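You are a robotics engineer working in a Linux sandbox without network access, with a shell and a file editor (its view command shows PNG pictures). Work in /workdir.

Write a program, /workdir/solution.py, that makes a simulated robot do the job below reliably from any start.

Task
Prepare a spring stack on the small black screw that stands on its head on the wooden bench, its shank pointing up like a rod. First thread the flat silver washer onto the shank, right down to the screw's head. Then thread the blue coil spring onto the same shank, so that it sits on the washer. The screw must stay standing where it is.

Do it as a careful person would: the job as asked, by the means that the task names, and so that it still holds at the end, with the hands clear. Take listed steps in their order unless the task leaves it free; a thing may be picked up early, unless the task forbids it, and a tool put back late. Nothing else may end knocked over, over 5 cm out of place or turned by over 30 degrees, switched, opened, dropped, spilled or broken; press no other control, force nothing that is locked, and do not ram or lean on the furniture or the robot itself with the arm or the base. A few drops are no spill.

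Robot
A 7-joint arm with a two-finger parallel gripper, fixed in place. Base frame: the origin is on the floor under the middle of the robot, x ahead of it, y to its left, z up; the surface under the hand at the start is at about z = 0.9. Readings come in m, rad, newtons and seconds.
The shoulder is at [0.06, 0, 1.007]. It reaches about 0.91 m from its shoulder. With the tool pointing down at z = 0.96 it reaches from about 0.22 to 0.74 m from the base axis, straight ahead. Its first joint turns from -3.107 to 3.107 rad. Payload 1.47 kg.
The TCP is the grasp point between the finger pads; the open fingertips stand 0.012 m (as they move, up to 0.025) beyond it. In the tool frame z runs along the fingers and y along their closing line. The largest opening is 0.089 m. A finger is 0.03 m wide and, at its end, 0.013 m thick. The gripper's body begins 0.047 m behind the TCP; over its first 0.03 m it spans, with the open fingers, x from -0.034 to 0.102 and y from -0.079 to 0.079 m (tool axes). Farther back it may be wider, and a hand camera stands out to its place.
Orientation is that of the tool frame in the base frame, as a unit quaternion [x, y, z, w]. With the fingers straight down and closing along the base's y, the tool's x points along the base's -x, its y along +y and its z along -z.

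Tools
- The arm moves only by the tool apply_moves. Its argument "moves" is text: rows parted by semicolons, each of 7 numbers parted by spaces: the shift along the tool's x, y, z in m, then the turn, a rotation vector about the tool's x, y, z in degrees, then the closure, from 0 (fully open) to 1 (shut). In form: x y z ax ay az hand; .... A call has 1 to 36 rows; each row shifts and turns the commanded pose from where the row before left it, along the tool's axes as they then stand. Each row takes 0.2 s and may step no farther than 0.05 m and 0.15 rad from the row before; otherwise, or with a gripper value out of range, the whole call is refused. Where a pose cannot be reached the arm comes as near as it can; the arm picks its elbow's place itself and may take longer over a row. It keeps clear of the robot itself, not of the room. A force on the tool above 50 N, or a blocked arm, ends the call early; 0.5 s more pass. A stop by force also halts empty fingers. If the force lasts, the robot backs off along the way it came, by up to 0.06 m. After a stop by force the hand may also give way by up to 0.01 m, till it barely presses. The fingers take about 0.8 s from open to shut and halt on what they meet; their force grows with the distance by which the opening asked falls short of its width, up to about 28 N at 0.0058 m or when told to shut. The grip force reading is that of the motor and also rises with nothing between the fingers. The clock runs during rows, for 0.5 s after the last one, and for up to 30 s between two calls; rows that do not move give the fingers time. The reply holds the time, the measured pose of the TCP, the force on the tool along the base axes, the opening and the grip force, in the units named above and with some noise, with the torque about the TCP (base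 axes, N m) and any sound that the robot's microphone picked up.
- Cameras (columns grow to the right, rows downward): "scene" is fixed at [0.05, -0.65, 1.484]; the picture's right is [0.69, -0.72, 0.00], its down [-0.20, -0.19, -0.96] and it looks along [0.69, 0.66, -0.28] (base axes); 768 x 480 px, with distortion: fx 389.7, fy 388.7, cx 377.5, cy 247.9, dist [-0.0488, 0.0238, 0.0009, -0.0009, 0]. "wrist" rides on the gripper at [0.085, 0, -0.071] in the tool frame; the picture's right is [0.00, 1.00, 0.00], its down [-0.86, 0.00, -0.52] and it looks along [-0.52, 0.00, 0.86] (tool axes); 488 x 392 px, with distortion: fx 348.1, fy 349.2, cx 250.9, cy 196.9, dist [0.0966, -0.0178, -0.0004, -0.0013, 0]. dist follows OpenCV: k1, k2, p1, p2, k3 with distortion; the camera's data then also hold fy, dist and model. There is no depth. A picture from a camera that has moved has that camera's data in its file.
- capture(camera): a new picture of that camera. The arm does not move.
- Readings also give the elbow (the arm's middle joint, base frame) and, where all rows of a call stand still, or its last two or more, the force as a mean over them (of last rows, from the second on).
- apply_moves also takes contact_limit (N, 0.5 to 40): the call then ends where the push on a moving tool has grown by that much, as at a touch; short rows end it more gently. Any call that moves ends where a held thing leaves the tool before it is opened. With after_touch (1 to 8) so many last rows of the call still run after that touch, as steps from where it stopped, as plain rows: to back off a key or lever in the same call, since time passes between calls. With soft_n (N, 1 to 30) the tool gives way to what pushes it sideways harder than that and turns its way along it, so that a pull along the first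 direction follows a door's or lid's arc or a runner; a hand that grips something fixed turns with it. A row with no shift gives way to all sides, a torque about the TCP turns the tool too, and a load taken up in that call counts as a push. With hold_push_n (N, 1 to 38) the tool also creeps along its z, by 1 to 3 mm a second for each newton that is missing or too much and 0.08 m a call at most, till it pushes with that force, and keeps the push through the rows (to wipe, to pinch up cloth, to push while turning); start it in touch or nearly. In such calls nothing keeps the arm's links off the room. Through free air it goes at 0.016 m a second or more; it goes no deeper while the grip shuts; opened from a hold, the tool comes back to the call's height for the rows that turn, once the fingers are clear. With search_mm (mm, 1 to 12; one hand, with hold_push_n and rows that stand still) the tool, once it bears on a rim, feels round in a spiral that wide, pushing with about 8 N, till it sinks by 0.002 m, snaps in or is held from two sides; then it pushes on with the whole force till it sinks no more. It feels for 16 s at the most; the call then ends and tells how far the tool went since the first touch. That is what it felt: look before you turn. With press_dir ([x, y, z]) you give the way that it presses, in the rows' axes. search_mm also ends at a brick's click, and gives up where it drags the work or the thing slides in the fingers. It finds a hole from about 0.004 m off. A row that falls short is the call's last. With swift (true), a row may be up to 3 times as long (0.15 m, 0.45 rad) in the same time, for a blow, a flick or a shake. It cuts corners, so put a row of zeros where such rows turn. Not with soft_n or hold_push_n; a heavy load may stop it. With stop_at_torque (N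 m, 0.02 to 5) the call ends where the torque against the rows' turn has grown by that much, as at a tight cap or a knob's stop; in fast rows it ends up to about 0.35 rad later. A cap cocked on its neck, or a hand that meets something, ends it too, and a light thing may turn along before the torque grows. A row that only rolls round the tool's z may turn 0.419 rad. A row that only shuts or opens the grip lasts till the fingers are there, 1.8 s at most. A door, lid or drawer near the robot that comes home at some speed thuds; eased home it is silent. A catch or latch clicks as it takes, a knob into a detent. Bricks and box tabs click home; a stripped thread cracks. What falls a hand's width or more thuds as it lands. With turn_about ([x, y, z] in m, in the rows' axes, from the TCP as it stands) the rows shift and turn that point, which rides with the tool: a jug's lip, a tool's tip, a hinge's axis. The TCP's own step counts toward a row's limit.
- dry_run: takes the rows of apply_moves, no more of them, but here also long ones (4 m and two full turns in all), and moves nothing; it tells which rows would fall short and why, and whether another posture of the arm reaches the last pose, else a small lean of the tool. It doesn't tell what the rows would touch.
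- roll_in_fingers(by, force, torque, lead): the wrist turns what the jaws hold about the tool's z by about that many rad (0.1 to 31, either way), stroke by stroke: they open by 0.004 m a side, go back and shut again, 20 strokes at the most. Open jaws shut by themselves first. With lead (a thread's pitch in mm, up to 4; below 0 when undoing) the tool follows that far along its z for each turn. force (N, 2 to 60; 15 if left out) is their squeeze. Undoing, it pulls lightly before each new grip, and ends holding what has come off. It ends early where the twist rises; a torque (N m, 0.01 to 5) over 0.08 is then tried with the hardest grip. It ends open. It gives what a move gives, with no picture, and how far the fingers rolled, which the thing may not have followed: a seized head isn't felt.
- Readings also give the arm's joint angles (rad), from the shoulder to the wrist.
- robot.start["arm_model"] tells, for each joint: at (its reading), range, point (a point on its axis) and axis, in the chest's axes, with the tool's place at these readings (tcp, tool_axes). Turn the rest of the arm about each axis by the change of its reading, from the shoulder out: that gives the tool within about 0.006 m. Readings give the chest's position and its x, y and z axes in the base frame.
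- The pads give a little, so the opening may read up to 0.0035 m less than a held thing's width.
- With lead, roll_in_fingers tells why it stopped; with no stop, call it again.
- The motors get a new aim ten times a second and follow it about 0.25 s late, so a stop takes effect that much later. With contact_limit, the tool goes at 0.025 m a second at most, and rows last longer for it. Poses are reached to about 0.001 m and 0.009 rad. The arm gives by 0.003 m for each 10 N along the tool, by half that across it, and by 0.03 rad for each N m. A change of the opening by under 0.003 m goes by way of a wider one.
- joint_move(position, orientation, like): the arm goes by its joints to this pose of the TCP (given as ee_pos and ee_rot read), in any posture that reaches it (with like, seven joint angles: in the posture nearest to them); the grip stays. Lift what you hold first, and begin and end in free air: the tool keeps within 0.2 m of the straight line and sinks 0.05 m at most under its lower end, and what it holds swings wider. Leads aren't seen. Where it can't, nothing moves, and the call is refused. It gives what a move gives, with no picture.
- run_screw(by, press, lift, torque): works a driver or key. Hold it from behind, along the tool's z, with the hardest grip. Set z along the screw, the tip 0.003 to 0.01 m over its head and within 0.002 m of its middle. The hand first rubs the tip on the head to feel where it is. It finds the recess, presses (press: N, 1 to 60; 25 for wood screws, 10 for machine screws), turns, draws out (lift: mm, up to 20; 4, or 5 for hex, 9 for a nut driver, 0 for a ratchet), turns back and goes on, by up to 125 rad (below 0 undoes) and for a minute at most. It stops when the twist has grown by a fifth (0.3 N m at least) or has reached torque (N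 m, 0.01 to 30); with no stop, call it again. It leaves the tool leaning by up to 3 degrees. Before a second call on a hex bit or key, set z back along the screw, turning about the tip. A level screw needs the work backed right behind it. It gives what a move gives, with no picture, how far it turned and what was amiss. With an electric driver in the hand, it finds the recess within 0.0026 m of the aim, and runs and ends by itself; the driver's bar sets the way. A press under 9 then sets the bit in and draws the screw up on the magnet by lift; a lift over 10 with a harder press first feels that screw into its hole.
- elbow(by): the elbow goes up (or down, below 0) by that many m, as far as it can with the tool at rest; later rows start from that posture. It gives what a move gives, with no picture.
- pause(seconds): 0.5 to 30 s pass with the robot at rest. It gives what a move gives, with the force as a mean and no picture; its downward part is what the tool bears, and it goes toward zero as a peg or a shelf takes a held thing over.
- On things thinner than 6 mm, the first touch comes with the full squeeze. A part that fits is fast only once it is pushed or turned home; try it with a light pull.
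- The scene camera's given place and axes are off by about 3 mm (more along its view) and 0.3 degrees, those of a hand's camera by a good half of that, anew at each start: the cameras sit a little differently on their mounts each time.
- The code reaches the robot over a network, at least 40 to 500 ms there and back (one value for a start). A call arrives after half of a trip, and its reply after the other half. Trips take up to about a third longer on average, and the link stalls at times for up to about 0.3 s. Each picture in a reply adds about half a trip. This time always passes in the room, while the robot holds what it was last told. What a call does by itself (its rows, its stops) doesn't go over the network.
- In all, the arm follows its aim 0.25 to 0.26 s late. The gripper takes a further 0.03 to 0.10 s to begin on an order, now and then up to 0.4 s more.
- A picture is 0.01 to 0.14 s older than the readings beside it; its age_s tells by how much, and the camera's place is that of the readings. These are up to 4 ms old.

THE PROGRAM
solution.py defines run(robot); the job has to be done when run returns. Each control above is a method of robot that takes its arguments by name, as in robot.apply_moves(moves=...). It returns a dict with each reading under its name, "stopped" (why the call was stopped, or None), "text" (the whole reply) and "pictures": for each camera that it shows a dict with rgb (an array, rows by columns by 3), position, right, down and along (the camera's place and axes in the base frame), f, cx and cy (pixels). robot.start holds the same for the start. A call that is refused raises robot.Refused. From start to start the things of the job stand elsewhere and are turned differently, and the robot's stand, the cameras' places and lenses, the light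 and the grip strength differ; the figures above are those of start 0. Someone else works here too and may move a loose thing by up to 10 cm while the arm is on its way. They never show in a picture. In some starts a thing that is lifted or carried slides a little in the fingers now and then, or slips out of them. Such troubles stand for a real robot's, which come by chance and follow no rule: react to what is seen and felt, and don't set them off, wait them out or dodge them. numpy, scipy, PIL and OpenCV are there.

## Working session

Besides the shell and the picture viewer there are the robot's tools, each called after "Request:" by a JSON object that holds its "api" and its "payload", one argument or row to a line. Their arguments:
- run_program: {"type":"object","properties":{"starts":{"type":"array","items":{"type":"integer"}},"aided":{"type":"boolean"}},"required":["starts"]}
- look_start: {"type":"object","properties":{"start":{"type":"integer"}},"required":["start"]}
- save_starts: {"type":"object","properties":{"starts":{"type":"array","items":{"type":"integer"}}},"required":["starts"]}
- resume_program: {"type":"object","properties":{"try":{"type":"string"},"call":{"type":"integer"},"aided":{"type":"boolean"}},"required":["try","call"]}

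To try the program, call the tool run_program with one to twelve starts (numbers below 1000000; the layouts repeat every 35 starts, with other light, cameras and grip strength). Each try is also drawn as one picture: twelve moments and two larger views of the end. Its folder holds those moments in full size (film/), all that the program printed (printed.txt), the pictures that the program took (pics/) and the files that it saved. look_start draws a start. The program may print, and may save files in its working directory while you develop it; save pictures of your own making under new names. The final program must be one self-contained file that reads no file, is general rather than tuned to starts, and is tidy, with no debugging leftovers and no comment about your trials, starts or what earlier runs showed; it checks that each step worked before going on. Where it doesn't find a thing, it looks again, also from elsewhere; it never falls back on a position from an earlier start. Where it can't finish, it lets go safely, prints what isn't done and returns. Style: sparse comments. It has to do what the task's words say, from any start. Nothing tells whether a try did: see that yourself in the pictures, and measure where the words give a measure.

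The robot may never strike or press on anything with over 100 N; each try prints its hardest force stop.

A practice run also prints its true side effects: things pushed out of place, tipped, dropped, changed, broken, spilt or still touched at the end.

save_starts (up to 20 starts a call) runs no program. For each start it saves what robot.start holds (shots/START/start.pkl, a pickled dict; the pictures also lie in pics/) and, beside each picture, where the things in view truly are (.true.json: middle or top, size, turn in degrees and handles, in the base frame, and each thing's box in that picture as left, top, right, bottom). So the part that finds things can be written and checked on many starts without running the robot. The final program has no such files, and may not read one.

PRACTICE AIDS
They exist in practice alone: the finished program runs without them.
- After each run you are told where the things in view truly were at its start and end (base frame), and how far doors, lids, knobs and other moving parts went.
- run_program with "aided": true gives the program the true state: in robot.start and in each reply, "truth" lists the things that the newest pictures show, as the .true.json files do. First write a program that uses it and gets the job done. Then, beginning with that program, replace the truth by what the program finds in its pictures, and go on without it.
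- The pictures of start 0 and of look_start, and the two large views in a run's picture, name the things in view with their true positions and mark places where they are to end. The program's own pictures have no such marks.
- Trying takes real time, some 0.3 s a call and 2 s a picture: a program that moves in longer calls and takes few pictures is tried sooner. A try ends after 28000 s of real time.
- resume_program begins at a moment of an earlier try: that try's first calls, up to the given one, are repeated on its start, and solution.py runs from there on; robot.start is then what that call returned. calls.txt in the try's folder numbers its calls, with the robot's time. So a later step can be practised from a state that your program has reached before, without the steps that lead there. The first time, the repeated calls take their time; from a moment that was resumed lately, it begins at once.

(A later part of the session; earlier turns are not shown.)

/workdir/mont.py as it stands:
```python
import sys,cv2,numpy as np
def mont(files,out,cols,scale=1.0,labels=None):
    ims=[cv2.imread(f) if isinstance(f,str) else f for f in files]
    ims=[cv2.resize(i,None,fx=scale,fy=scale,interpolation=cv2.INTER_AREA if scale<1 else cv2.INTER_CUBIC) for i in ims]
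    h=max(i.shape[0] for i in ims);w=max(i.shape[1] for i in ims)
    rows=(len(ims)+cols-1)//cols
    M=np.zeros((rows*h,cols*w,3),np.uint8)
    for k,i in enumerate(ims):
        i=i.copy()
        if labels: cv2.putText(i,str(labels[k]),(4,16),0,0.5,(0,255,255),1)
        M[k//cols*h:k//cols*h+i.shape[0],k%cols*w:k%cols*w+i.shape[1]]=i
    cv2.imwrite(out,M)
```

View /workdir/runs/003_start0/film.png

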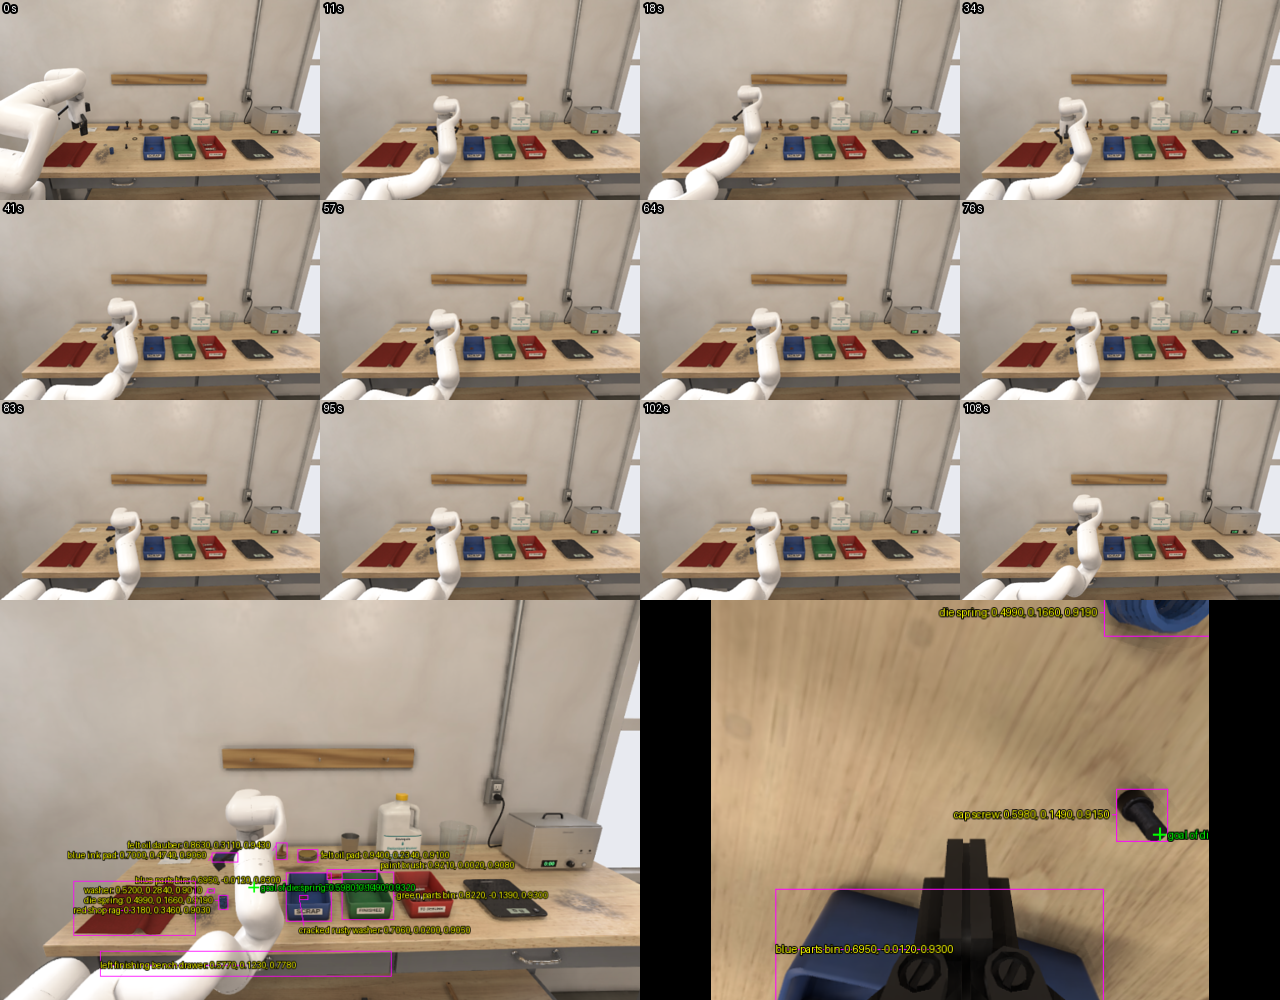

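```bash
cd /workdir; python3 -c "
from mont import *
import glob
f=sorted(glob.glob('runs/003_start0/pics/*wrist.png'))[1:]
mont(f,'v/a.png',4,1,[x[-13:-10] for x in f])
import pickle
L=pickle.load(open('runs/003_start0/log.pkl','rb'))
print({k:v for k,v in L[2][1]['pictures']['wrist'].items() if k!='rgb'}); print(L[2][1]['taken'],L[2][1]['truth'])
"; cat runs/003_start0/pics/007_wrist.json
```

```text
{'position': array([0.5169, 0.1213, 1.042 ]), 'right': array([-0.296 ,  0.9552,  0.0046]), 'down': array([0.8172, 0.2506, 0.5191]), 'along': array([ 0.4947,  0.1574, -0.8547]), 'f': 348.1, 'cx': 250.9, 'cy': 196.9, 'fy': 349.2, 'dist': array([ 0.0966, -0.0178, -0.0004, -0.0013,  0.    ]), 'model': 'radial', 'age_s': 0.122}
 [{'name': 'washer', 'centre': [0.52, 0.284, 0.901], 'size': [0.024, 0.024, 0.003], 'yaw': 135.0, 'tilt': 0, 'foot_top_z': [0.9, 0.903]}, {'name': 'cap screw', 'centre': [0.598, 0.149, 0.915], 'size': [0.016, 0.016, 0.03], 'yaw': 33.0, 'tilt': 0, 'foot_top_z': [0.9, 0.929]}, {'name': 'die spring', 'centre': [0.499, 0.166, 0.919], 'size': [0.025, 0.025, 0.038], 'yaw': 138.0, 'tilt': 0, 'foot_top_z': [0.9, 0.938]}, {'name': 'o-ring', 'centre': [0.716, 0.207, 0.902], 'size': [0.038, 0.038, 0.006], 'yaw': -135.0, 'tilt': 0, 'foot_top_z': [0.899, 0.905]}, {'name': 'cracked rusty washer', 'centre': [0.706, 0.02, 0.905], 'size': [0.024, 0.024, 0.003], 'yaw': -95.0, 'tilt': 0, 'foot_top_z': [0.904, 0.907]}, {'name': 'blue parts bin', 'centre': [0.695, -0.012, 0.93], 'size': [0.13, 0.19, 0.06], 'yaw': -45.0, 'tilt': 0, 'foot_top_z': [0.9, 0.96]}, {'name': 'left finishing bench drawer', 'centre': [0.577, 0.123, 0.778], 'handles': [[0.449, -0.005, 0.798]], 'moves': 'slides', 'axis': [-0.71, -0.71, 0.0], 'now': 0.0, 'shut_open': [0.0, 0.415]}, {'name': 'inspection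 stamp', 'centre': [0.785, 0.389, 0.934], 'size': [0.052, 0.026, 0.068], 'yaw': -45.0, 'tilt': 0, 'foot_top_z': [0.9, 0.968]}, {'name': 'felt oil dauber', 'centre': [0.863, 0.311, 0.943], 'size': [0.044, 0.044, 0.086], 'yaw': -135.0, 'tilt': 0, 'foot_top_z': [0.9, 0.986]}, {'name': 'blue ink pad', 'centre': [0.7, 0.474, 0.906], 'size': [0.1, 0.07, 0.013], 'yaw': -45.0, 'tilt': 0, 'foot_top_z': [0.9, 0.913]}, {'name': 'red shop rag', 'centre': [0.318, 0.346, 0.903], 'corners': [[0.495, 0.344, 0.901], [0.328, 0.526, 0.902], [0.139, 0.349, 0.901], [0.305, 0.173, 0.902]], 'top_z': 0.921}, {'name': 'felt oil pad', 'centre': [0.94, 0.234, 0.91], 'size': [0.082, 0.082, 0.02], 'yaw': -135.0, 'tilt': 0, 'foot_top_z': [0.9, 0.92]}, {'name': 'paint brush', 'centre': [0.921, 0.002, 0.908], 'size': [0.22, 0.051, 0.017], 'yaw': -42.0, 'tilt': 0, 'foot_top_z': [0.9, 0.917], 'handles': [[0.874, 0.045, 0.908]]}, {'name': 'green parts bin', 'centre': [0.822, -0.139, 0.93], 'size': [0.13, 0.19, 0.06], 'yaw': -45.0, 'tilt': 0, 'foot_top_z': [0.9, 0.96]}]
{"position": [0.5169, 0.1213, 1.042], "right": [-0.296, 0.9552, 0.0046], "down": [0.8172, 0.2506, 0.5191], "along": [0.4947, 0.1574, -0.8547], "f": 348.1, "cx": 250.9, "cy": 196.9, "fy": 349.2, "dist": [0.0966, -0.0178, -0.0004, -0.0013, 0], "model": "radial", "age_s": 0.122}
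```

View /workdir/v/a.png

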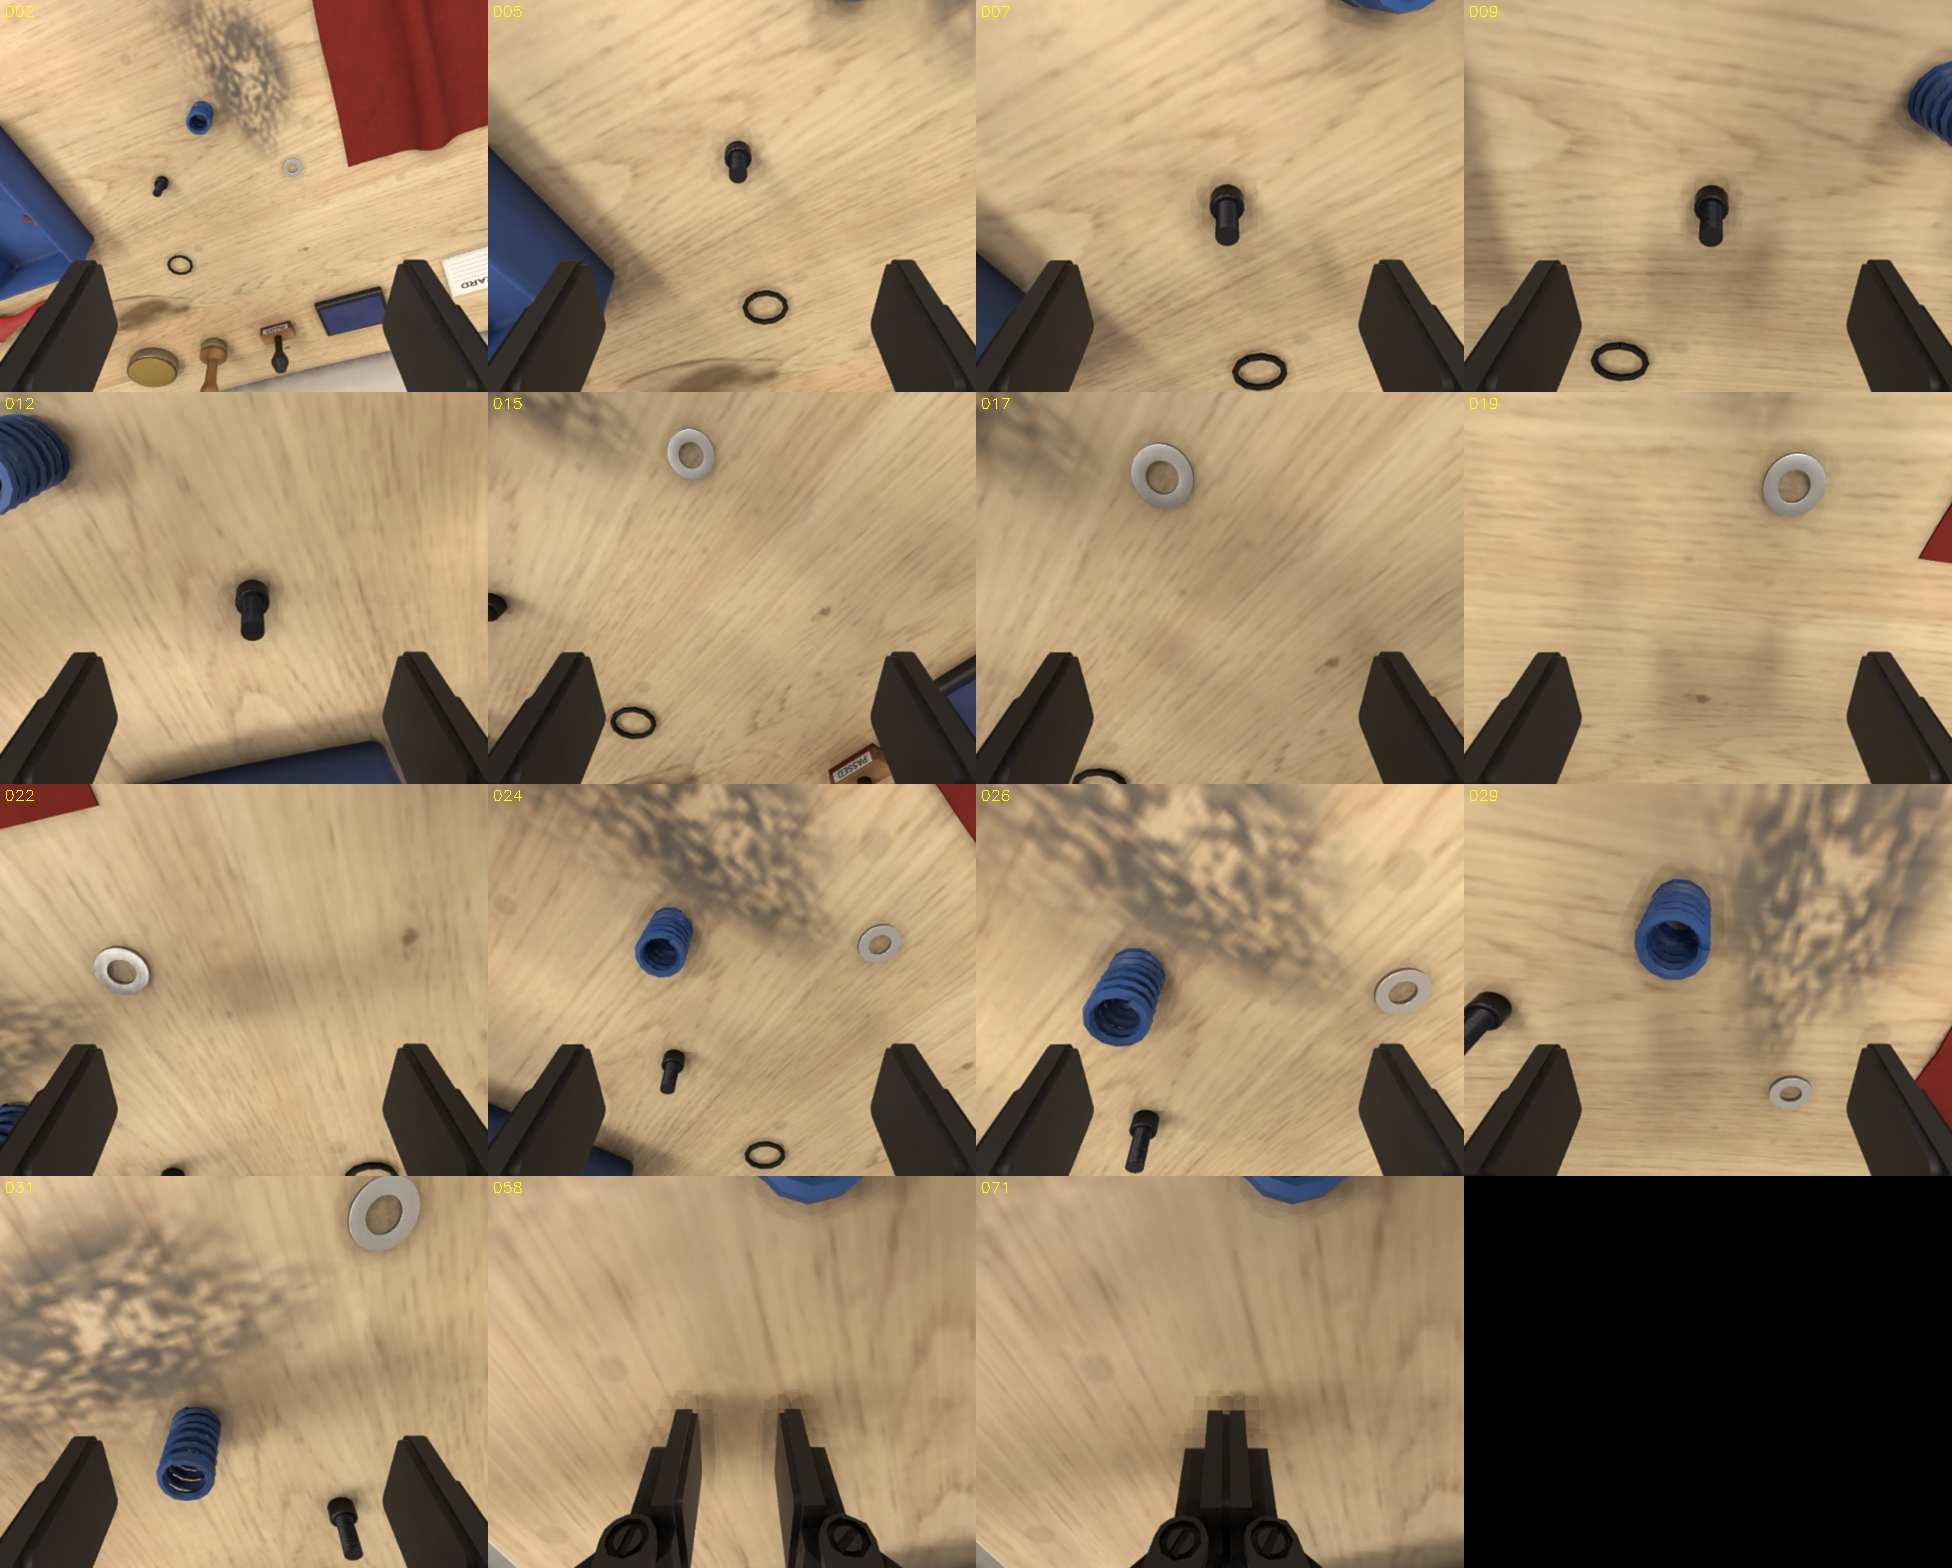

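```bash
cd /workdir; cat > dev.py <<'E'
import numpy as np, cv2, pickle, json
from mont import mont
def load(f):
    j=json.load(open(f.replace('.png','.json')))
    p={k:(np.array(v) if isinstance(v,list) else v) for k,v in j.items()}
    p['rgb']=cv2.imread(f)[:,:,::-1].copy(); return p
def proj(p,X):
    X=np.atleast_2d(X)-p['position']; x=X@p['right'];y=X@p['down'];z=X@p['along'];x=x/z;y=y/z
    k1,k2,p1,p2,k3=p['dist'];r2=x*x+y*y;g=1+k1*r2+k2*r2*r2+k3*r2**3
    return np.c_[p['f']*(x*g+2*p1*x*y+p2*(r2+2*x*x))+p['cx'],p['fy']*(y*g+p1*(r2+2*y*y)+2*p2*x*y)+p['cy']]
def circ(c,r,z,n=60):
    a=np.linspace(0,2*np.pi,n,endpoint=False);return np.c_[c[0]+r*np.cos(a),c[1]+r*np.sin(a),np.full(n,z)]
def zoom(rgb,c,h=50,s=5,pts=None,gam=1.0,col=(0,255,0)):
    x0,y0=int(c[0])-h,int(c[1])-h
    im=cv2.copyMakeBorder(rgb,200,200,200,200,0)[y0+200:y0+200+2*h,x0+200:x0+200+2*h,::-1]
    im=((im/255.)**gam*255).astype(np.uint8)
    im=cv2.resize(im,None,fx=s,fy=s,interpolation=cv2.INTER_CUBIC)
    if pts is not None:
        for q in pts: cv2.circle(im,(int(round((q[0]-x0+.5)*s-.5)),int(round((q[1]-y0+.5)*s-.5))),1,col,-1)
    return im
E
python3 -c "
from dev import *
d='runs/003_start0/pics/%03d_wrist.png'
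ims=[]
for k in (7,9,12,31):
    p=load(d%k);c=(0.598,0.149)
    P=proj(p,np.r_[circ(c,.008,.9),circ(c,.008,.91),circ(c,.005,.93)]);ims.append(zoom(p['rgb'],P.mean(0),48,5,P,0.5))
for k in (17,19,22,31):
    p=load(d%k);c=(0.52,0.284)
    P=proj(p,np.r_[circ(c,.012,.9025),circ(c,.0065,.9025)]);ims.append(zoom(p['rgb'],P.mean(0),48,5,P))
for k in (24,26,29,31):
    p=load(d%k);c=(0.499,0.166)
    P=proj(p,np.r_[circ(c,.0125,.9),circ(c,.0125,.938),circ(c,.008,.938)]);ims.append(zoom(p['rgb'],P.mean(0),60,4,P,0.7))
mont(ims,'v/a.png',4)
"
```

```text
(no output)
```

View /workdir/v/a.png

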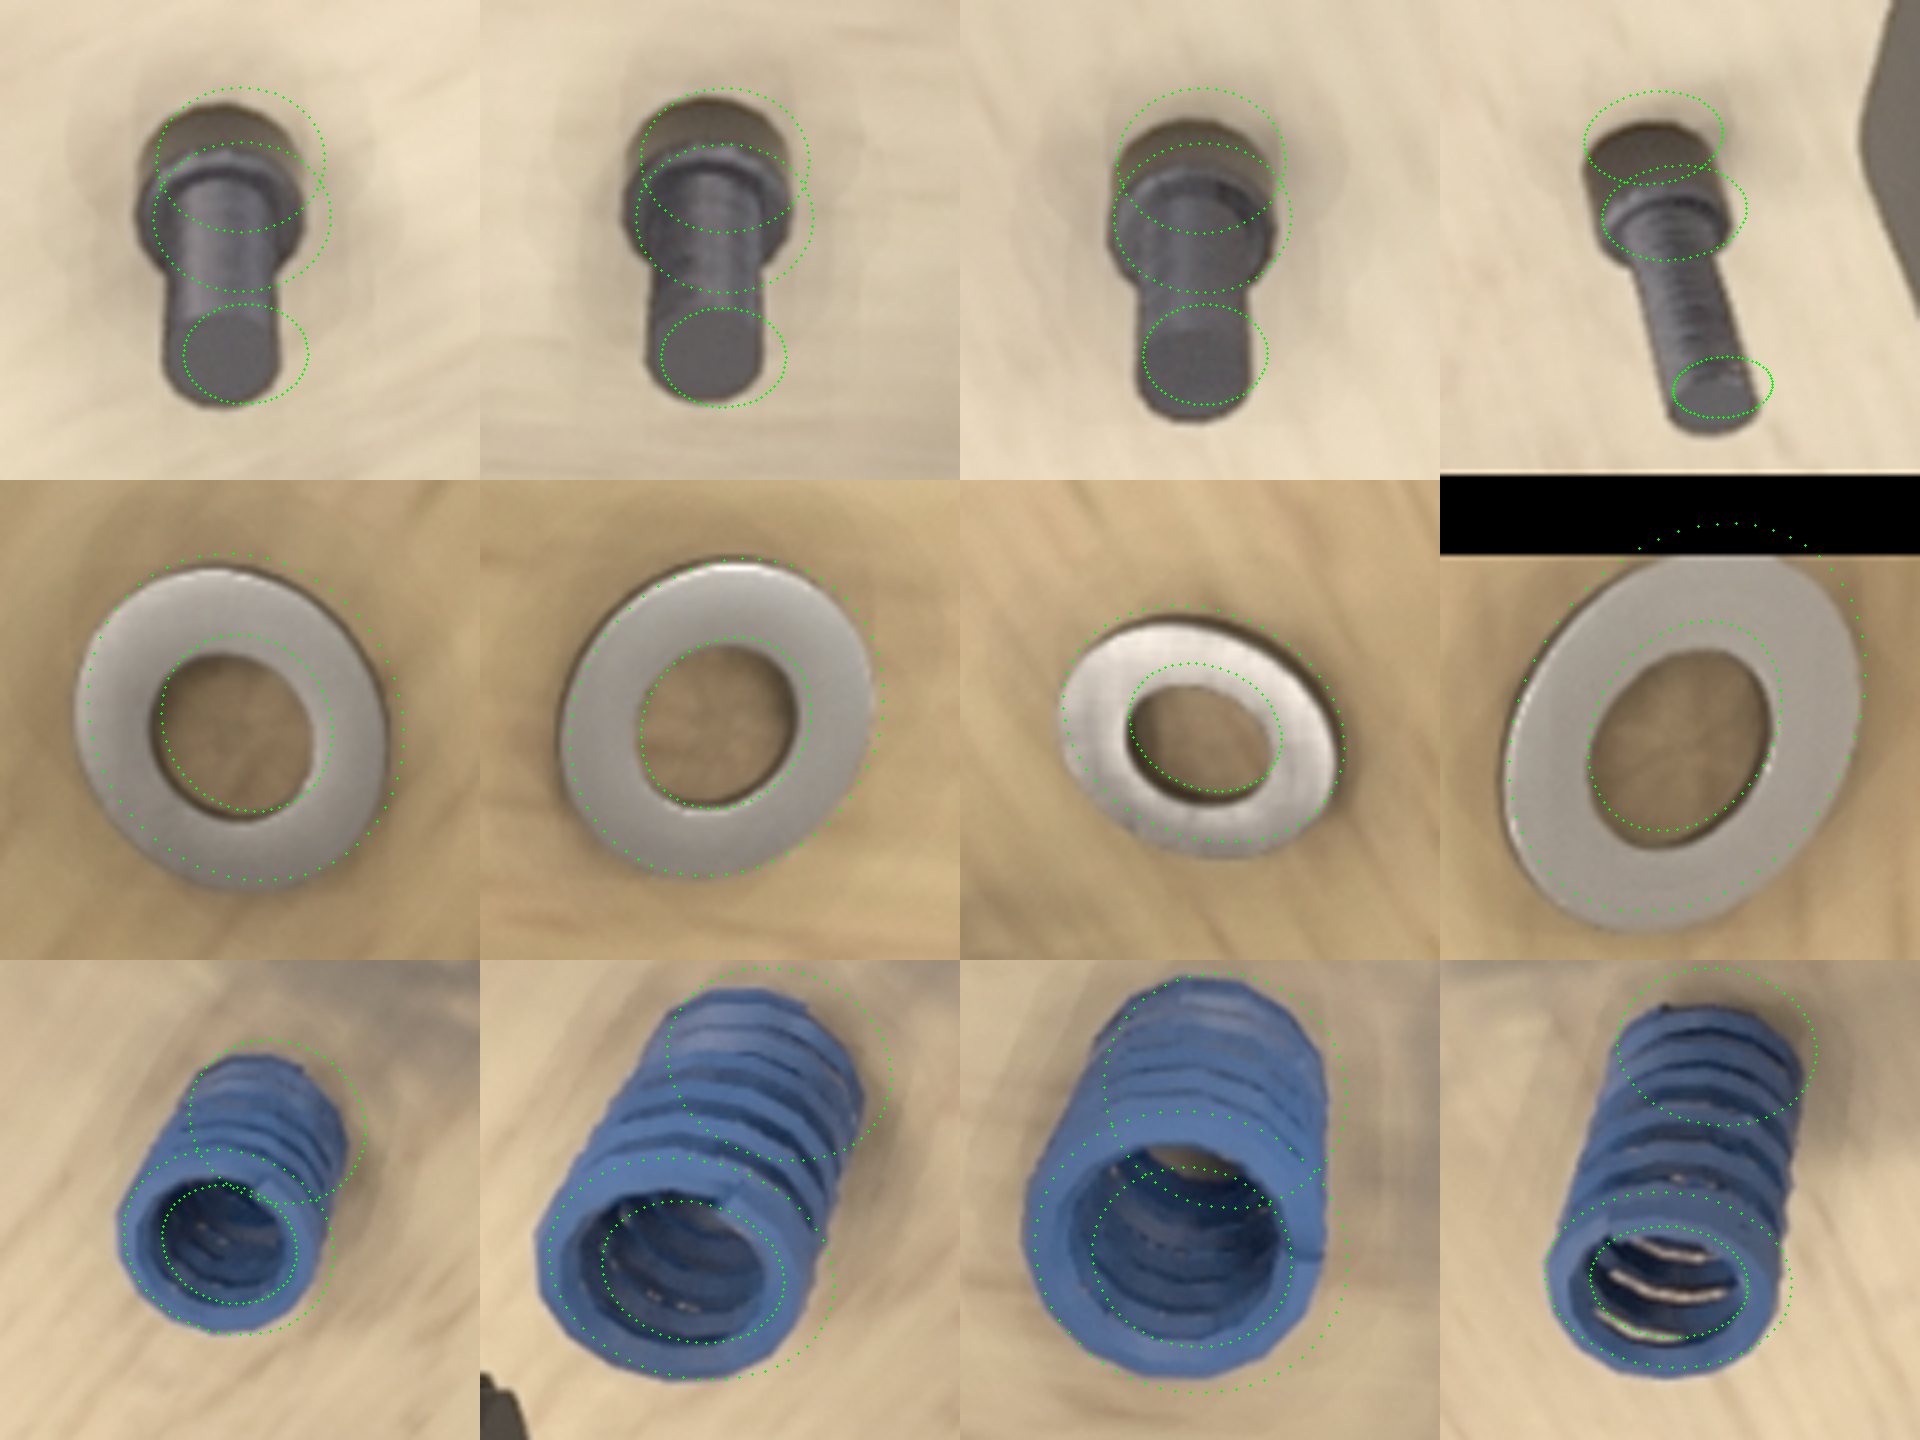

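```bash
cd /workdir; cat > base.py <<'E'
import numpy as np, pickle, time
from scipy.spatial.transform import Rotation as Rot
DOWN = np.diag([-1.0, 1.0, -1.0])
def frame(yaw, lean=0.0):
    return Rot.from_euler('z', yaw).as_matrix() @ Rot.from_euler('y', -lean).as_matrix() @ DOWN
class Kin:
    def __init__(s, start):
        m = start['arm_model']; s.at = np.array(m['at']); s.range = np.array(m['range'])
        s.o = np.array(start['chest position']); s.pt = np.array(m['point']); s.ax = np.array(m['axis']); s.ax /= np.linalg.norm(s.ax,axis=1)[:,None]
        s.tcp = np.array(m['tcp']); s.R = Rot.from_matrix(np.array(m['tool_axes']).T).as_matrix()
    def fk(s, q):
        R = np.eye(3); t = np.zeros(3); A = []; P = []
        for a, p, d in zip(s.ax, s.pt, q - s.at):
            A.append(R @ a); P.append(R @ p + t)
            Q = Rot.from_rotvec(a * d).as_matrix(); t = t + R @ (p - Q @ p); R = R @ Q
        x = R @ s.tcp + t; A = np.array(A)
        return x + s.o, R @ s.R, np.vstack([np.cross(A, x - np.array(P)).T, A.T])
    def ik(s, p, R):
        az = np.arctan2(p[1], p[0]); yaw = np.arctan2(-R[0, 1], R[1, 1])
        q = np.array([az, 0.5, 0, 1.3, 0, 1.34, (az - yaw) % (2 * np.pi) - np.pi]); free = [0, 1, 3, 4, 5, 6]
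        for _ in range(60):
            x, Q, J = s.fk(q); e = np.r_[p - x, Rot.from_matrix(R @ Q.T).as_rotvec()]
            if np.linalg.norm(e) < 1e-5: return q
            J = J[:, free]; q[free] += np.clip(np.linalg.solve(J.T @ J + 1e-4 * np.eye(6), J.T @ e), -.3, .3)
        return None
class Arm:
    def __init__(s, robot):
        s.r = robot; s.take(robot.start); s.g = 0.0; s.log=[]; s.kin = Kin(robot.start)
    def take(s, rep):
        s.rep = rep; s.p = np.array(rep['ee_pos'], float); s.R = Rot.from_quat(rep['ee_rot']).as_matrix()
    def rows(s, p, R, g, step=0.04, turn=0.14):
        rv = Rot.from_matrix(s.R.T @ R).as_rotvec()
        n = max(1, int(np.ceil(max(np.linalg.norm(p - s.p) / step, np.linalg.norm(rv) / turn))))
        out = []; Rc = s.R
        for k in range(n):
            d = Rc.T @ (p - s.p) / n
            out.append(' '.join('%.5f' % v for v in [*d, *np.degrees(rv / n), g]))
            Rc = Rc @ Rot.from_rotvec(rv / n).as_matrix()
        return out
    def say(s, t, p, R):
        rep = s.rep
        print(t, np.round(p, 4), 'e', np.round((s.p - p) * 1e3, 2), 'r', np.round(Rot.from_matrix(s.R @ R.T).as_rotvec() * 1e3, 1), 'w', rep['width'], rep['grasp_force'], 'F', rep['force'], 't', rep['clock'], 'q', rep['joint angles'], rep['stopped'] or '')
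    def go(s, p=None, R=None, g=None, step=0.04, hold=0, **kw):
        p = s.p if p is None else np.array(p, float); keep = R is None; R = s.R if R is None else R; g = s.g if g is None else g
        rows = s.rows(p, R, g, step) + ['0 0 0 0 0 0 %.4f' % g] * hold
        for i in range(0, len(rows), 36):
            rep = s.r.apply_moves(moves='; '.join(rows[i:i + 36]), **kw)
        s.take(rep); s.g = g; s.say('go', p, R)
        return rep
    def jump(s, p, R):
        p = np.array(p, float); q = s.kin.ik(p, R); print('like', np.round(q, 3))
        s.take(s.r.joint_move(position=list(p), orientation=list(Rot.from_matrix(R).as_quat()), like=list(q))); s.say('jump', p, R)
    def shot(s, tag='', cam='wrist'):
        rep = s.r.capture(camera=cam)
        s.log.append((tag, rep, s.rep)); return rep
E
cat base.py > solution.py; cat >> solution.py <<'E'
def run(robot):
    a = Arm(robot)
    def T():
        return {t['name']: np.array(t['centre']) for t in a.log[-1][1]['truth']}
    a.jump([0.45, 0.2, 1.2], frame(-0.4)); a.shot('survey')
    t = T(); S = t['cap screw']
    for name in ('cap screw', 'washer', 'die spring'):
        for yaw, h in ((-0.4, 1.03), (-0.4, 0.975), (-1.2, 0.975), (-2.0, 0.975), (-2.8, 1.0), (-1.6, 1.0)):
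            a.go([*t[name][:2], h], frame(yaw)); a.shot(name)
        t.update(T())
    R = frame(-0.4); W = t['washer']
    a.go([*W[:2], 0.98], R, g=0.6); a.shot('washer')
    for z in (0.95, 0.94, 0.94, 0.94, 0.935, 0.93): a.go([*W[:2], z], R)
    a.shot('washer')
    a.go([*W[:2], 0.922], step=0.0005, contact_limit=2); z0 = a.p[2]
    a.go([*W[:2], z0 + 0.001]); a.shot('washer')
    a.go(g=0.85, hold=4); a.shot('heldw')
    a.go([*W[:2], 0.975], step=0.01); a.shot('heldw')
    a.go([*S[:2], 0.975], R, step=0.02); a.shot('heldw')
    for z in (0.97, 0.965, 0.962, 0.96): a.go([*S[:2], z], R)
    a.shot('heldw')
    for z in (0.955, 0.95, 0.945, 0.94): a.go([*S[:2], z], step=0.001, contact_limit=2); a.shot('heldw')
    a.go([*S[:2], 0.933], step=0.0005, contact_limit=2); a.shot('heldw')
    a.go(g=0.6, hold=3); a.shot('stack')
    a.go([*S[:2], 0.975], step=0.01); a.shot('stack')
    P = t['die spring']
    a.go([*P[:2], 0.975], R, g=0.55); a.shot('die spring')
    a.go([*P[:2], 0.942], R, step=0.01); a.shot('die spring')
    a.go(g=0.85, hold=4); a.shot('helds')
    a.go([*P[:2], 1.0], step=0.01); a.shot('helds')
    a.go([*S[:2], 1.0], R, step=0.02); a.shot('helds')
    for z in (0.99, 0.985, 0.98): a.go([*S[:2], z], R)
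    a.shot('helds')
    a.go([*S[:2], 0.96], step=0.001, contact_limit=2); a.shot('helds')
    a.go([*S[:2], 0.95], step=0.0005, contact_limit=2); a.shot('helds')
    a.go(g=0.55, hold=3); a.shot('done')
    a.go([*S[:2], 1.0], step=0.01); a.shot('done')
    a.go([S[0] + 0.06, S[1] - 0.03, 1.0]); a.shot('done')
    a.go([S[0] - 0.06, S[1] + 0.03, 1.0]); a.shot('done')
    pickle.dump(a.log, open('log.pkl', 'wb'))
E
```

```text
(no output)
```

Request:
{"api": "run_program", "payload": {
  "starts": [0],
  "aided": true
}}

```text
start 0: the program ran to its end; ended at 128 s after 101 calls; force stops 0; side effects: none; picture: runs/004_start0/film.png
truly, at the start (base frame, m): washer middle [0.52, 0.284, 0.901], turned 135.0 degrees; cap screw middle [0.598, 0.149, 0.915], turned 33.0 degrees; die spring middle [0.499, 0.166, 0.919], turned 138.0 degrees; red shop rag middle [0.318, 0.346, 0.903]
truly, at the end (base frame, m): washer middle [0.52, 0.285, 0.901], turned 135.0 degrees; cap screw middle [0.601, 0.149, 0.915], turned 35.0 degrees; die spring middle [0.601, 0.148, 0.919], turned 138.0 degrees; o-ring middle [0.716, 0.207, 0.902], turned -135.0 degrees; left finishing bench drawer middle [0.577, 0.123, 0.778], slid to 0.0 (shut 0.0, open 0.415); cracked rusty washer middle [0.706, 0.02, 0.905], turned -95.0 degrees; blue parts bin middle [0.695, -0.012, 0.93], turned -45.0 degrees; red shop rag middle [0.318, 0.346, 0.903]; inspection stamp middle [0.785, 0.389, 0.934], turned -45.0 degrees; blue ink pad middle [0.7, 0.474, 0.906], turned -45.0 degrees; felt oil dauber middle [0.863, 0.311, 0.943], turned -135.0 degrees; felt oil pad middle [0.94, 0.234, 0.91], turned -135.0 degrees; green parts bin middle [0.822, -0.139, 0.93],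 turned -45.0 degrees; route card middle [0.544, 0.601, 0.901], turned -41.0 degrees; paint brush middle [0.921, 0.002, 0.908], turned -42.0 degrees
truly, parts that move: left finishing bench drawer slides from 0 (shut) to 415 (open) mm: 0 at the start, 0 to 0 on the way, 0 at the end
, as far along as the tool got
go [0.5988 0.1492 0.9349] e [ 0.2 -0.1  0. ] r [-0.4 -2.  -0. ] w 0.0353 0.1 F [0.2, 0.3, 0.3] t 92.4 q [0.379, 0.323, -0.126, 1.723, 0.045, 1.096, -2.496] 
go [0.598 0.149 0.975] e [-1.3  0.2  0.4] r [0. 0. 0.] w 0.0353 0.1 F [-0.1, 0.1, 0.3] t 94.7 q [0.375, 0.288, -0.12, 1.655, 0.037, 1.199, -2.489] 
go [0.499 0.166 0.975] e [-0.8  1.  -2.2] r [-0.8 -3.9  3.2] w 0.0407 0.0 F [-0.1, 0.1, 0.0] t 96.5 q [0.433, -0.007, -0.068, 2.033, -0.002, 1.112, -2.377] 
go [0.499 0.166 0.942] e [-1.2 -2.1  1.4] r [5.5 7.  1.3] w 0.0407 0.1 F [0.3, -0.2, -0.1] t 98.5 q [0.426, 0.021, -0.072, 2.086, 0.012, 1.038, -2.395] 
go [0.4978 0.1639 0.9434] e [0.  0.  0.3] r [0. 0. 0.] w 0.0249 27.6 F [-0.7, -0.2, 0.8] t 101.2 q [0.426, 0.019, -0.072, 2.086, 0.01, 1.04, -2.395] 
go [0.499 0.166 1.   ] e [ 1.8  0.  -0.6] r [-5.5  3.1  0. ] w 0.0249 27.7 F [0.1, 0.4, -0.8] t 103.6 q [0.422, -0.007, -0.065, 1.953, 0.005, 1.204, -2.388] 
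go [0.598 0.149 1.   ] e [2.6 0.1 0.4] r [ 2.  -0.4  1.3] w 0.0249 28.1 F [0.8, -0.5, -0.9] t 105.9 q [0.351, 0.291, -0.096, 1.576, 0.031, 1.276, -2.494] 
go [0.598 0.149 0.99 ] e [-0.9 -0.8  0.5] r [ 2.  -0.4  1.3] w 0.0249 28.2 F [0.1, 0.1, -0.6] t 107.3 q [0.351, 0.283, -0.094, 1.616, 0.03, 1.243, -2.494] 
go [0.598 0.149 0.985] e [-0.9  0.8  0.4] r [ 2.  -0.4  1.3] w 0.0249 27.9 F [0.3, -0.1, -1.3] t 108.3 q [0.353, 0.286, -0.093, 1.627, 0.03, 1.23, -2.491] 
go [0.598 0.149 0.98 ] e [ 0.2 -0.3  0.6] r [-3.2 -5.5 -4.6] w 0.0249 27.7 F [0.1, -0.1, 0.0] t 109.3 q [0.353, 0.288, -0.094, 1.639, 0.026, 1.213, -2.484] 
go [0.598 0.149 0.96 ] e [-1.  -0.5 -1.7] r [ 0.4  2.  -0. ] w 0.0249 27.8 F [-0.2, -0.1, -0.5] t 114.7 q [0.349, 0.297, -0.091, 1.689, 0.026, 1.154, -2.484] 
go [0.598 0.149 0.95 ] e [0.3 0.7 1. ] r [0. 0. 0.] w 0.0249 28.0 F [0.5, 1.3, -0.3] t 119.3 q [0.349, 0.307, -0.089, 1.695, 0.026, 1.136, -2.482] 
go [0.5983 0.1497 0.951 ] e [-0.1  0.1  0. ] r [0. 0. 0.] w 0.0406 0.0 F [-1.0, -0.7, 0.6] t 121.6 q [0.349, 0.307, -0.087, 1.695, 0.026, 1.136, -2.482] 
go [0.598 0.149 1.   ] e [-0.2  0.3 -0.9] r [0. 0. 0.] w 0.0406 0.0 F [-0.1, -0.5, 0.4] t 123.8 q [0.342, 0.281, -0.082, 1.593, 0.021, 1.265, -2.48] 
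go [0.658 0.119 1.   ] e [-0.2  0.4  1.3] r [2.4 1.6 0. ] w 0.0406 0.1 F [-0.3, 0.5, -0.6] t 125.5 q [0.302, 0.485, -0.145, 1.297, 0.068, 1.363, -2.578] 
go [0.538 0.179 1.   ] e [ 0.  -0.6 -1.4] r [-2.8 -3.5 -2.4] w 0.0406 0.1 F [-0.3, -0.3, -0.1] t 127.5 q [0.433, 0.113, -0.077, 1.815, 0.003, 1.21, -2.381]
```

```bash
cd /workdir; sed -n '1,3p;21,42p' runs/004_start0/printed.txt | cut -c1-230; python3 -c "
from mont import *
import glob
f=sorted(glob.glob('runs/004_start0/pics/*wrist.png'))[20:]
print(len(f))
mont([cv2.imread(x)[90:392,110:390] for x in f],'v/a.png',7,1,[x[-13:-10] for x in f])
"
```

```text
like [ 0.474 -0.033  0.     1.4    0.     1.775 -2.267]
jump [0.45 0.2  1.2 ] e [0.4 0.4 0. ] r [ 1.2  5.9 -0.7] w 0.0888 0.0 F [-0.3, 0.1, -0.3] t 1.9 q [0.651, -0.03, -0.173, 1.395, -0.002, 1.78, -2.264] 
go [0.598 0.149 1.03 ] e [ 1.2 -0.2  2.4] r [-0.8 -3.9  1.3] w 0.0888 0.0 F [-0.4, -0.2, 0.1] t 5.1 q [0.482, 0.288, -0.255, 1.499, 0.07, 1.361, -2.522] 
go [0.52  0.284 0.98 ] e [-0.1  0.1  0.1] r [-1.6  2.4  3.2] w 0.0353 0.1 F [0.8, -0.5, 0.0] t 51.4 q [0.614, 0.232, -0.068, 1.714, 0.017, 1.201, -2.203] 
go [0.52  0.284 0.95 ] e [ 0.  -0.6  1.1] r [ 2.  -0.4  1.3] w 0.0353 0.0 F [0.1, 0.2, -0.2] t 53.6 q [0.609, 0.246, -0.063, 1.78, 0.017, 1.115, -2.203] 
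go [0.52  0.284 0.94 ] e [-0.6  0.1 -0.7] r [ 2.  -0.4  1.3] w 0.0353 0.1 F [0.3, 0.9, 0.1] t 55.3 q [0.609, 0.257, -0.061, 1.801, 0.017, 1.084, -2.201] 
go [0.52  0.284 0.94 ] e [ 1.2  0.2 -0.3] r [ 2.  -0.4  1.3] w 0.0353 0.1 F [0.0, 0.2, 0.9] t 56.3 q [0.607, 0.26, -0.061, 1.794, 0.019, 1.086, -2.203] 
go [0.52  0.284 0.94 ] e [-0.6  0.2  0.6] r [ 2.  -0.4 -8.9] w 0.0353 0.1 F [-0.3, -0.3, -1.2] t 57.3 q [0.609, 0.255, -0.061, 1.799, 0.017, 1.087, -2.19] 
go [0.52  0.284 0.935] e [-0.7 -0.8 -0.3] r [ 2.  -0.4  1.3] w 0.0353 0.1 F [0.6, -0.2, 0.4] t 58.4 q [0.606, 0.258, -0.059, 1.812, 0.017, 1.072, -2.203] 
go [0.52  0.284 0.93 ] e [ 0.5  0.5 -0.2] r [-10.6  -1.9  -0.7] w 0.0353 0.1 F [-0.7, 0.4, 0.2] t 59.3 q [0.611, 0.272, -0.059, 1.805, 0.007, 1.07, -2.19] 
go [0.52  0.284 0.922] e [0.1 0.7 3. ] r [0. 0. 0.] w 0.0353 0.1 F [-0.2, -0.2, -0.5] t 63.0 q [0.609, 0.278, -0.058, 1.813, 0.007, 1.056, -2.19] stopped in row 12: the force on the tool changed by as much as was asked; the comman
go [0.52  0.284 0.926] e [0.2 0.7 0. ] r [0. 0. 0.] w 0.0353 0.1 F [0.6, 0.9, -0.2] t 64.0 q [0.609, 0.276, -0.058, 1.812, 0.007, 1.059, -2.19] 
go [0.5202 0.2847 0.926 ] e [ 0.6 -0.1  1.7] r [ 1.6 -2.4  0. ] w 0.0134 0.1 F [-1.0, -0.2, 4.0] t 66.6 q [0.609, 0.274, -0.058, 1.81, 0.007, 1.061, -2.19] 
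go [0.52  0.284 0.975] e [-0.3 -0.8 -0.9] r [-1.6  2.4 -0. ] w 0.0134 0.1 F [-0.9, -0.6, 0.3] t 68.9 q [0.602, 0.232, -0.051, 1.73, 0.002, 1.183, -2.19] 
go [0.598 0.149 0.975] e [ 0.3  0.5 -1.6] r [ 2.  -0.4  1.3] w 0.0134 0.0 F [0.3, -0.6, 0.0] t 71.7 q [0.384, 0.295, -0.133, 1.649, 0.044, 1.199, -2.503] 
go [0.598 0.149 0.97 ] e [ 0.1 -0.3  0.2] r [ 1.6 -2.4  1.3] w 0.0134 0.0 F [0.3, 0.1, 0.0] t 73.2 q [0.384, 0.295, -0.133, 1.66, 0.042, 1.189, -2.503] 
go [0.598 0.149 0.965] e [-0.2  0.5 -0.1] r [ 2.  -0.4  1.3] w 0.0134 0.1 F [0.3, 0.2, 0.1] t 74.2 q [0.384, 0.298, -0.131, 1.669, 0.042, 1.175, -2.501] 
go [0.598 0.149 0.962] e [-0.2 -0.3  0.3] r [-5.1  5.1  1.3] w 0.0134 0.0 F [-0.2, 0.8, 0.5] t 75.2 q [0.384, 0.307, -0.133, 1.663, 0.038, 1.18, -2.499] 
go [0.598 0.149 0.96 ] e [ 1.4 -0.4 -0.1] r [ 1.6 -2.4 -7. ] w 0.0134 0.0 F [0.8, 0.6, 0.0] t 76.2 q [0.382, 0.307, -0.133, 1.674, 0.044, 1.162, -2.496] 
go [0.598 0.149 0.955] e [-0.8  0.8  0.1] r [0.4 2.  0. ] w 0.0134 0.1 F [-0.5, 1.1, 0.4] t 78.6 q [0.384, 0.304, -0.129, 1.691, 0.044, 1.148, -2.492] 
go [0.598 0.149 0.95 ] e [-0.9 -0.6 -0.7] r [0. 0. 0.] w 0.0134 0.0 F [0.4, 0.8, -0.5] t 81.1 q [0.382, 0.307, -0.129, 1.703, 0.044, 1.133, -2.494] 
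go [0.598 0.149 0.945] e [ 0.4  0.1 -0.5] r [0. 0. 0.] w 0.0134 0.0 F [0.1, 0.8, 0.6] t 83.3 q [0.38, 0.314, -0.127, 1.705, 0.045, 1.122, -2.494] 
go [0.598 0.149 0.94 ] e [ 0.  -0.2  1.2] r [0. 0. 0.] w 0.0134 0.0 F [0.2, -0.4, -1.1] t 85.6 q [0.38, 0.316, -0.127, 1.714, 0.045, 1.114, -2.496] 
go [0.598 0.149 0.933] e [0.8 0.2 1.9] r [0. 0. 0.] w 0.0134 0.1 F [-0.9, 0.2, 0.3] t 90.0 q [0.379, 0.325, -0.126, 1.723, 0.045, 1.098, -2.496] stopped in row 16: the force on the tool changed by as much as was asked; the command
go [0.5988 0.1492 0.9349] e [ 0.2 -0.1  0. ] r [-0.4 -2.  -0. ] w 0.0353 0.1 F [0.2, 0.3, 0.3] t 92.4 q [0.379, 0.323, -0.126, 1.723, 0.045, 1.096, -2.496] 
26
```

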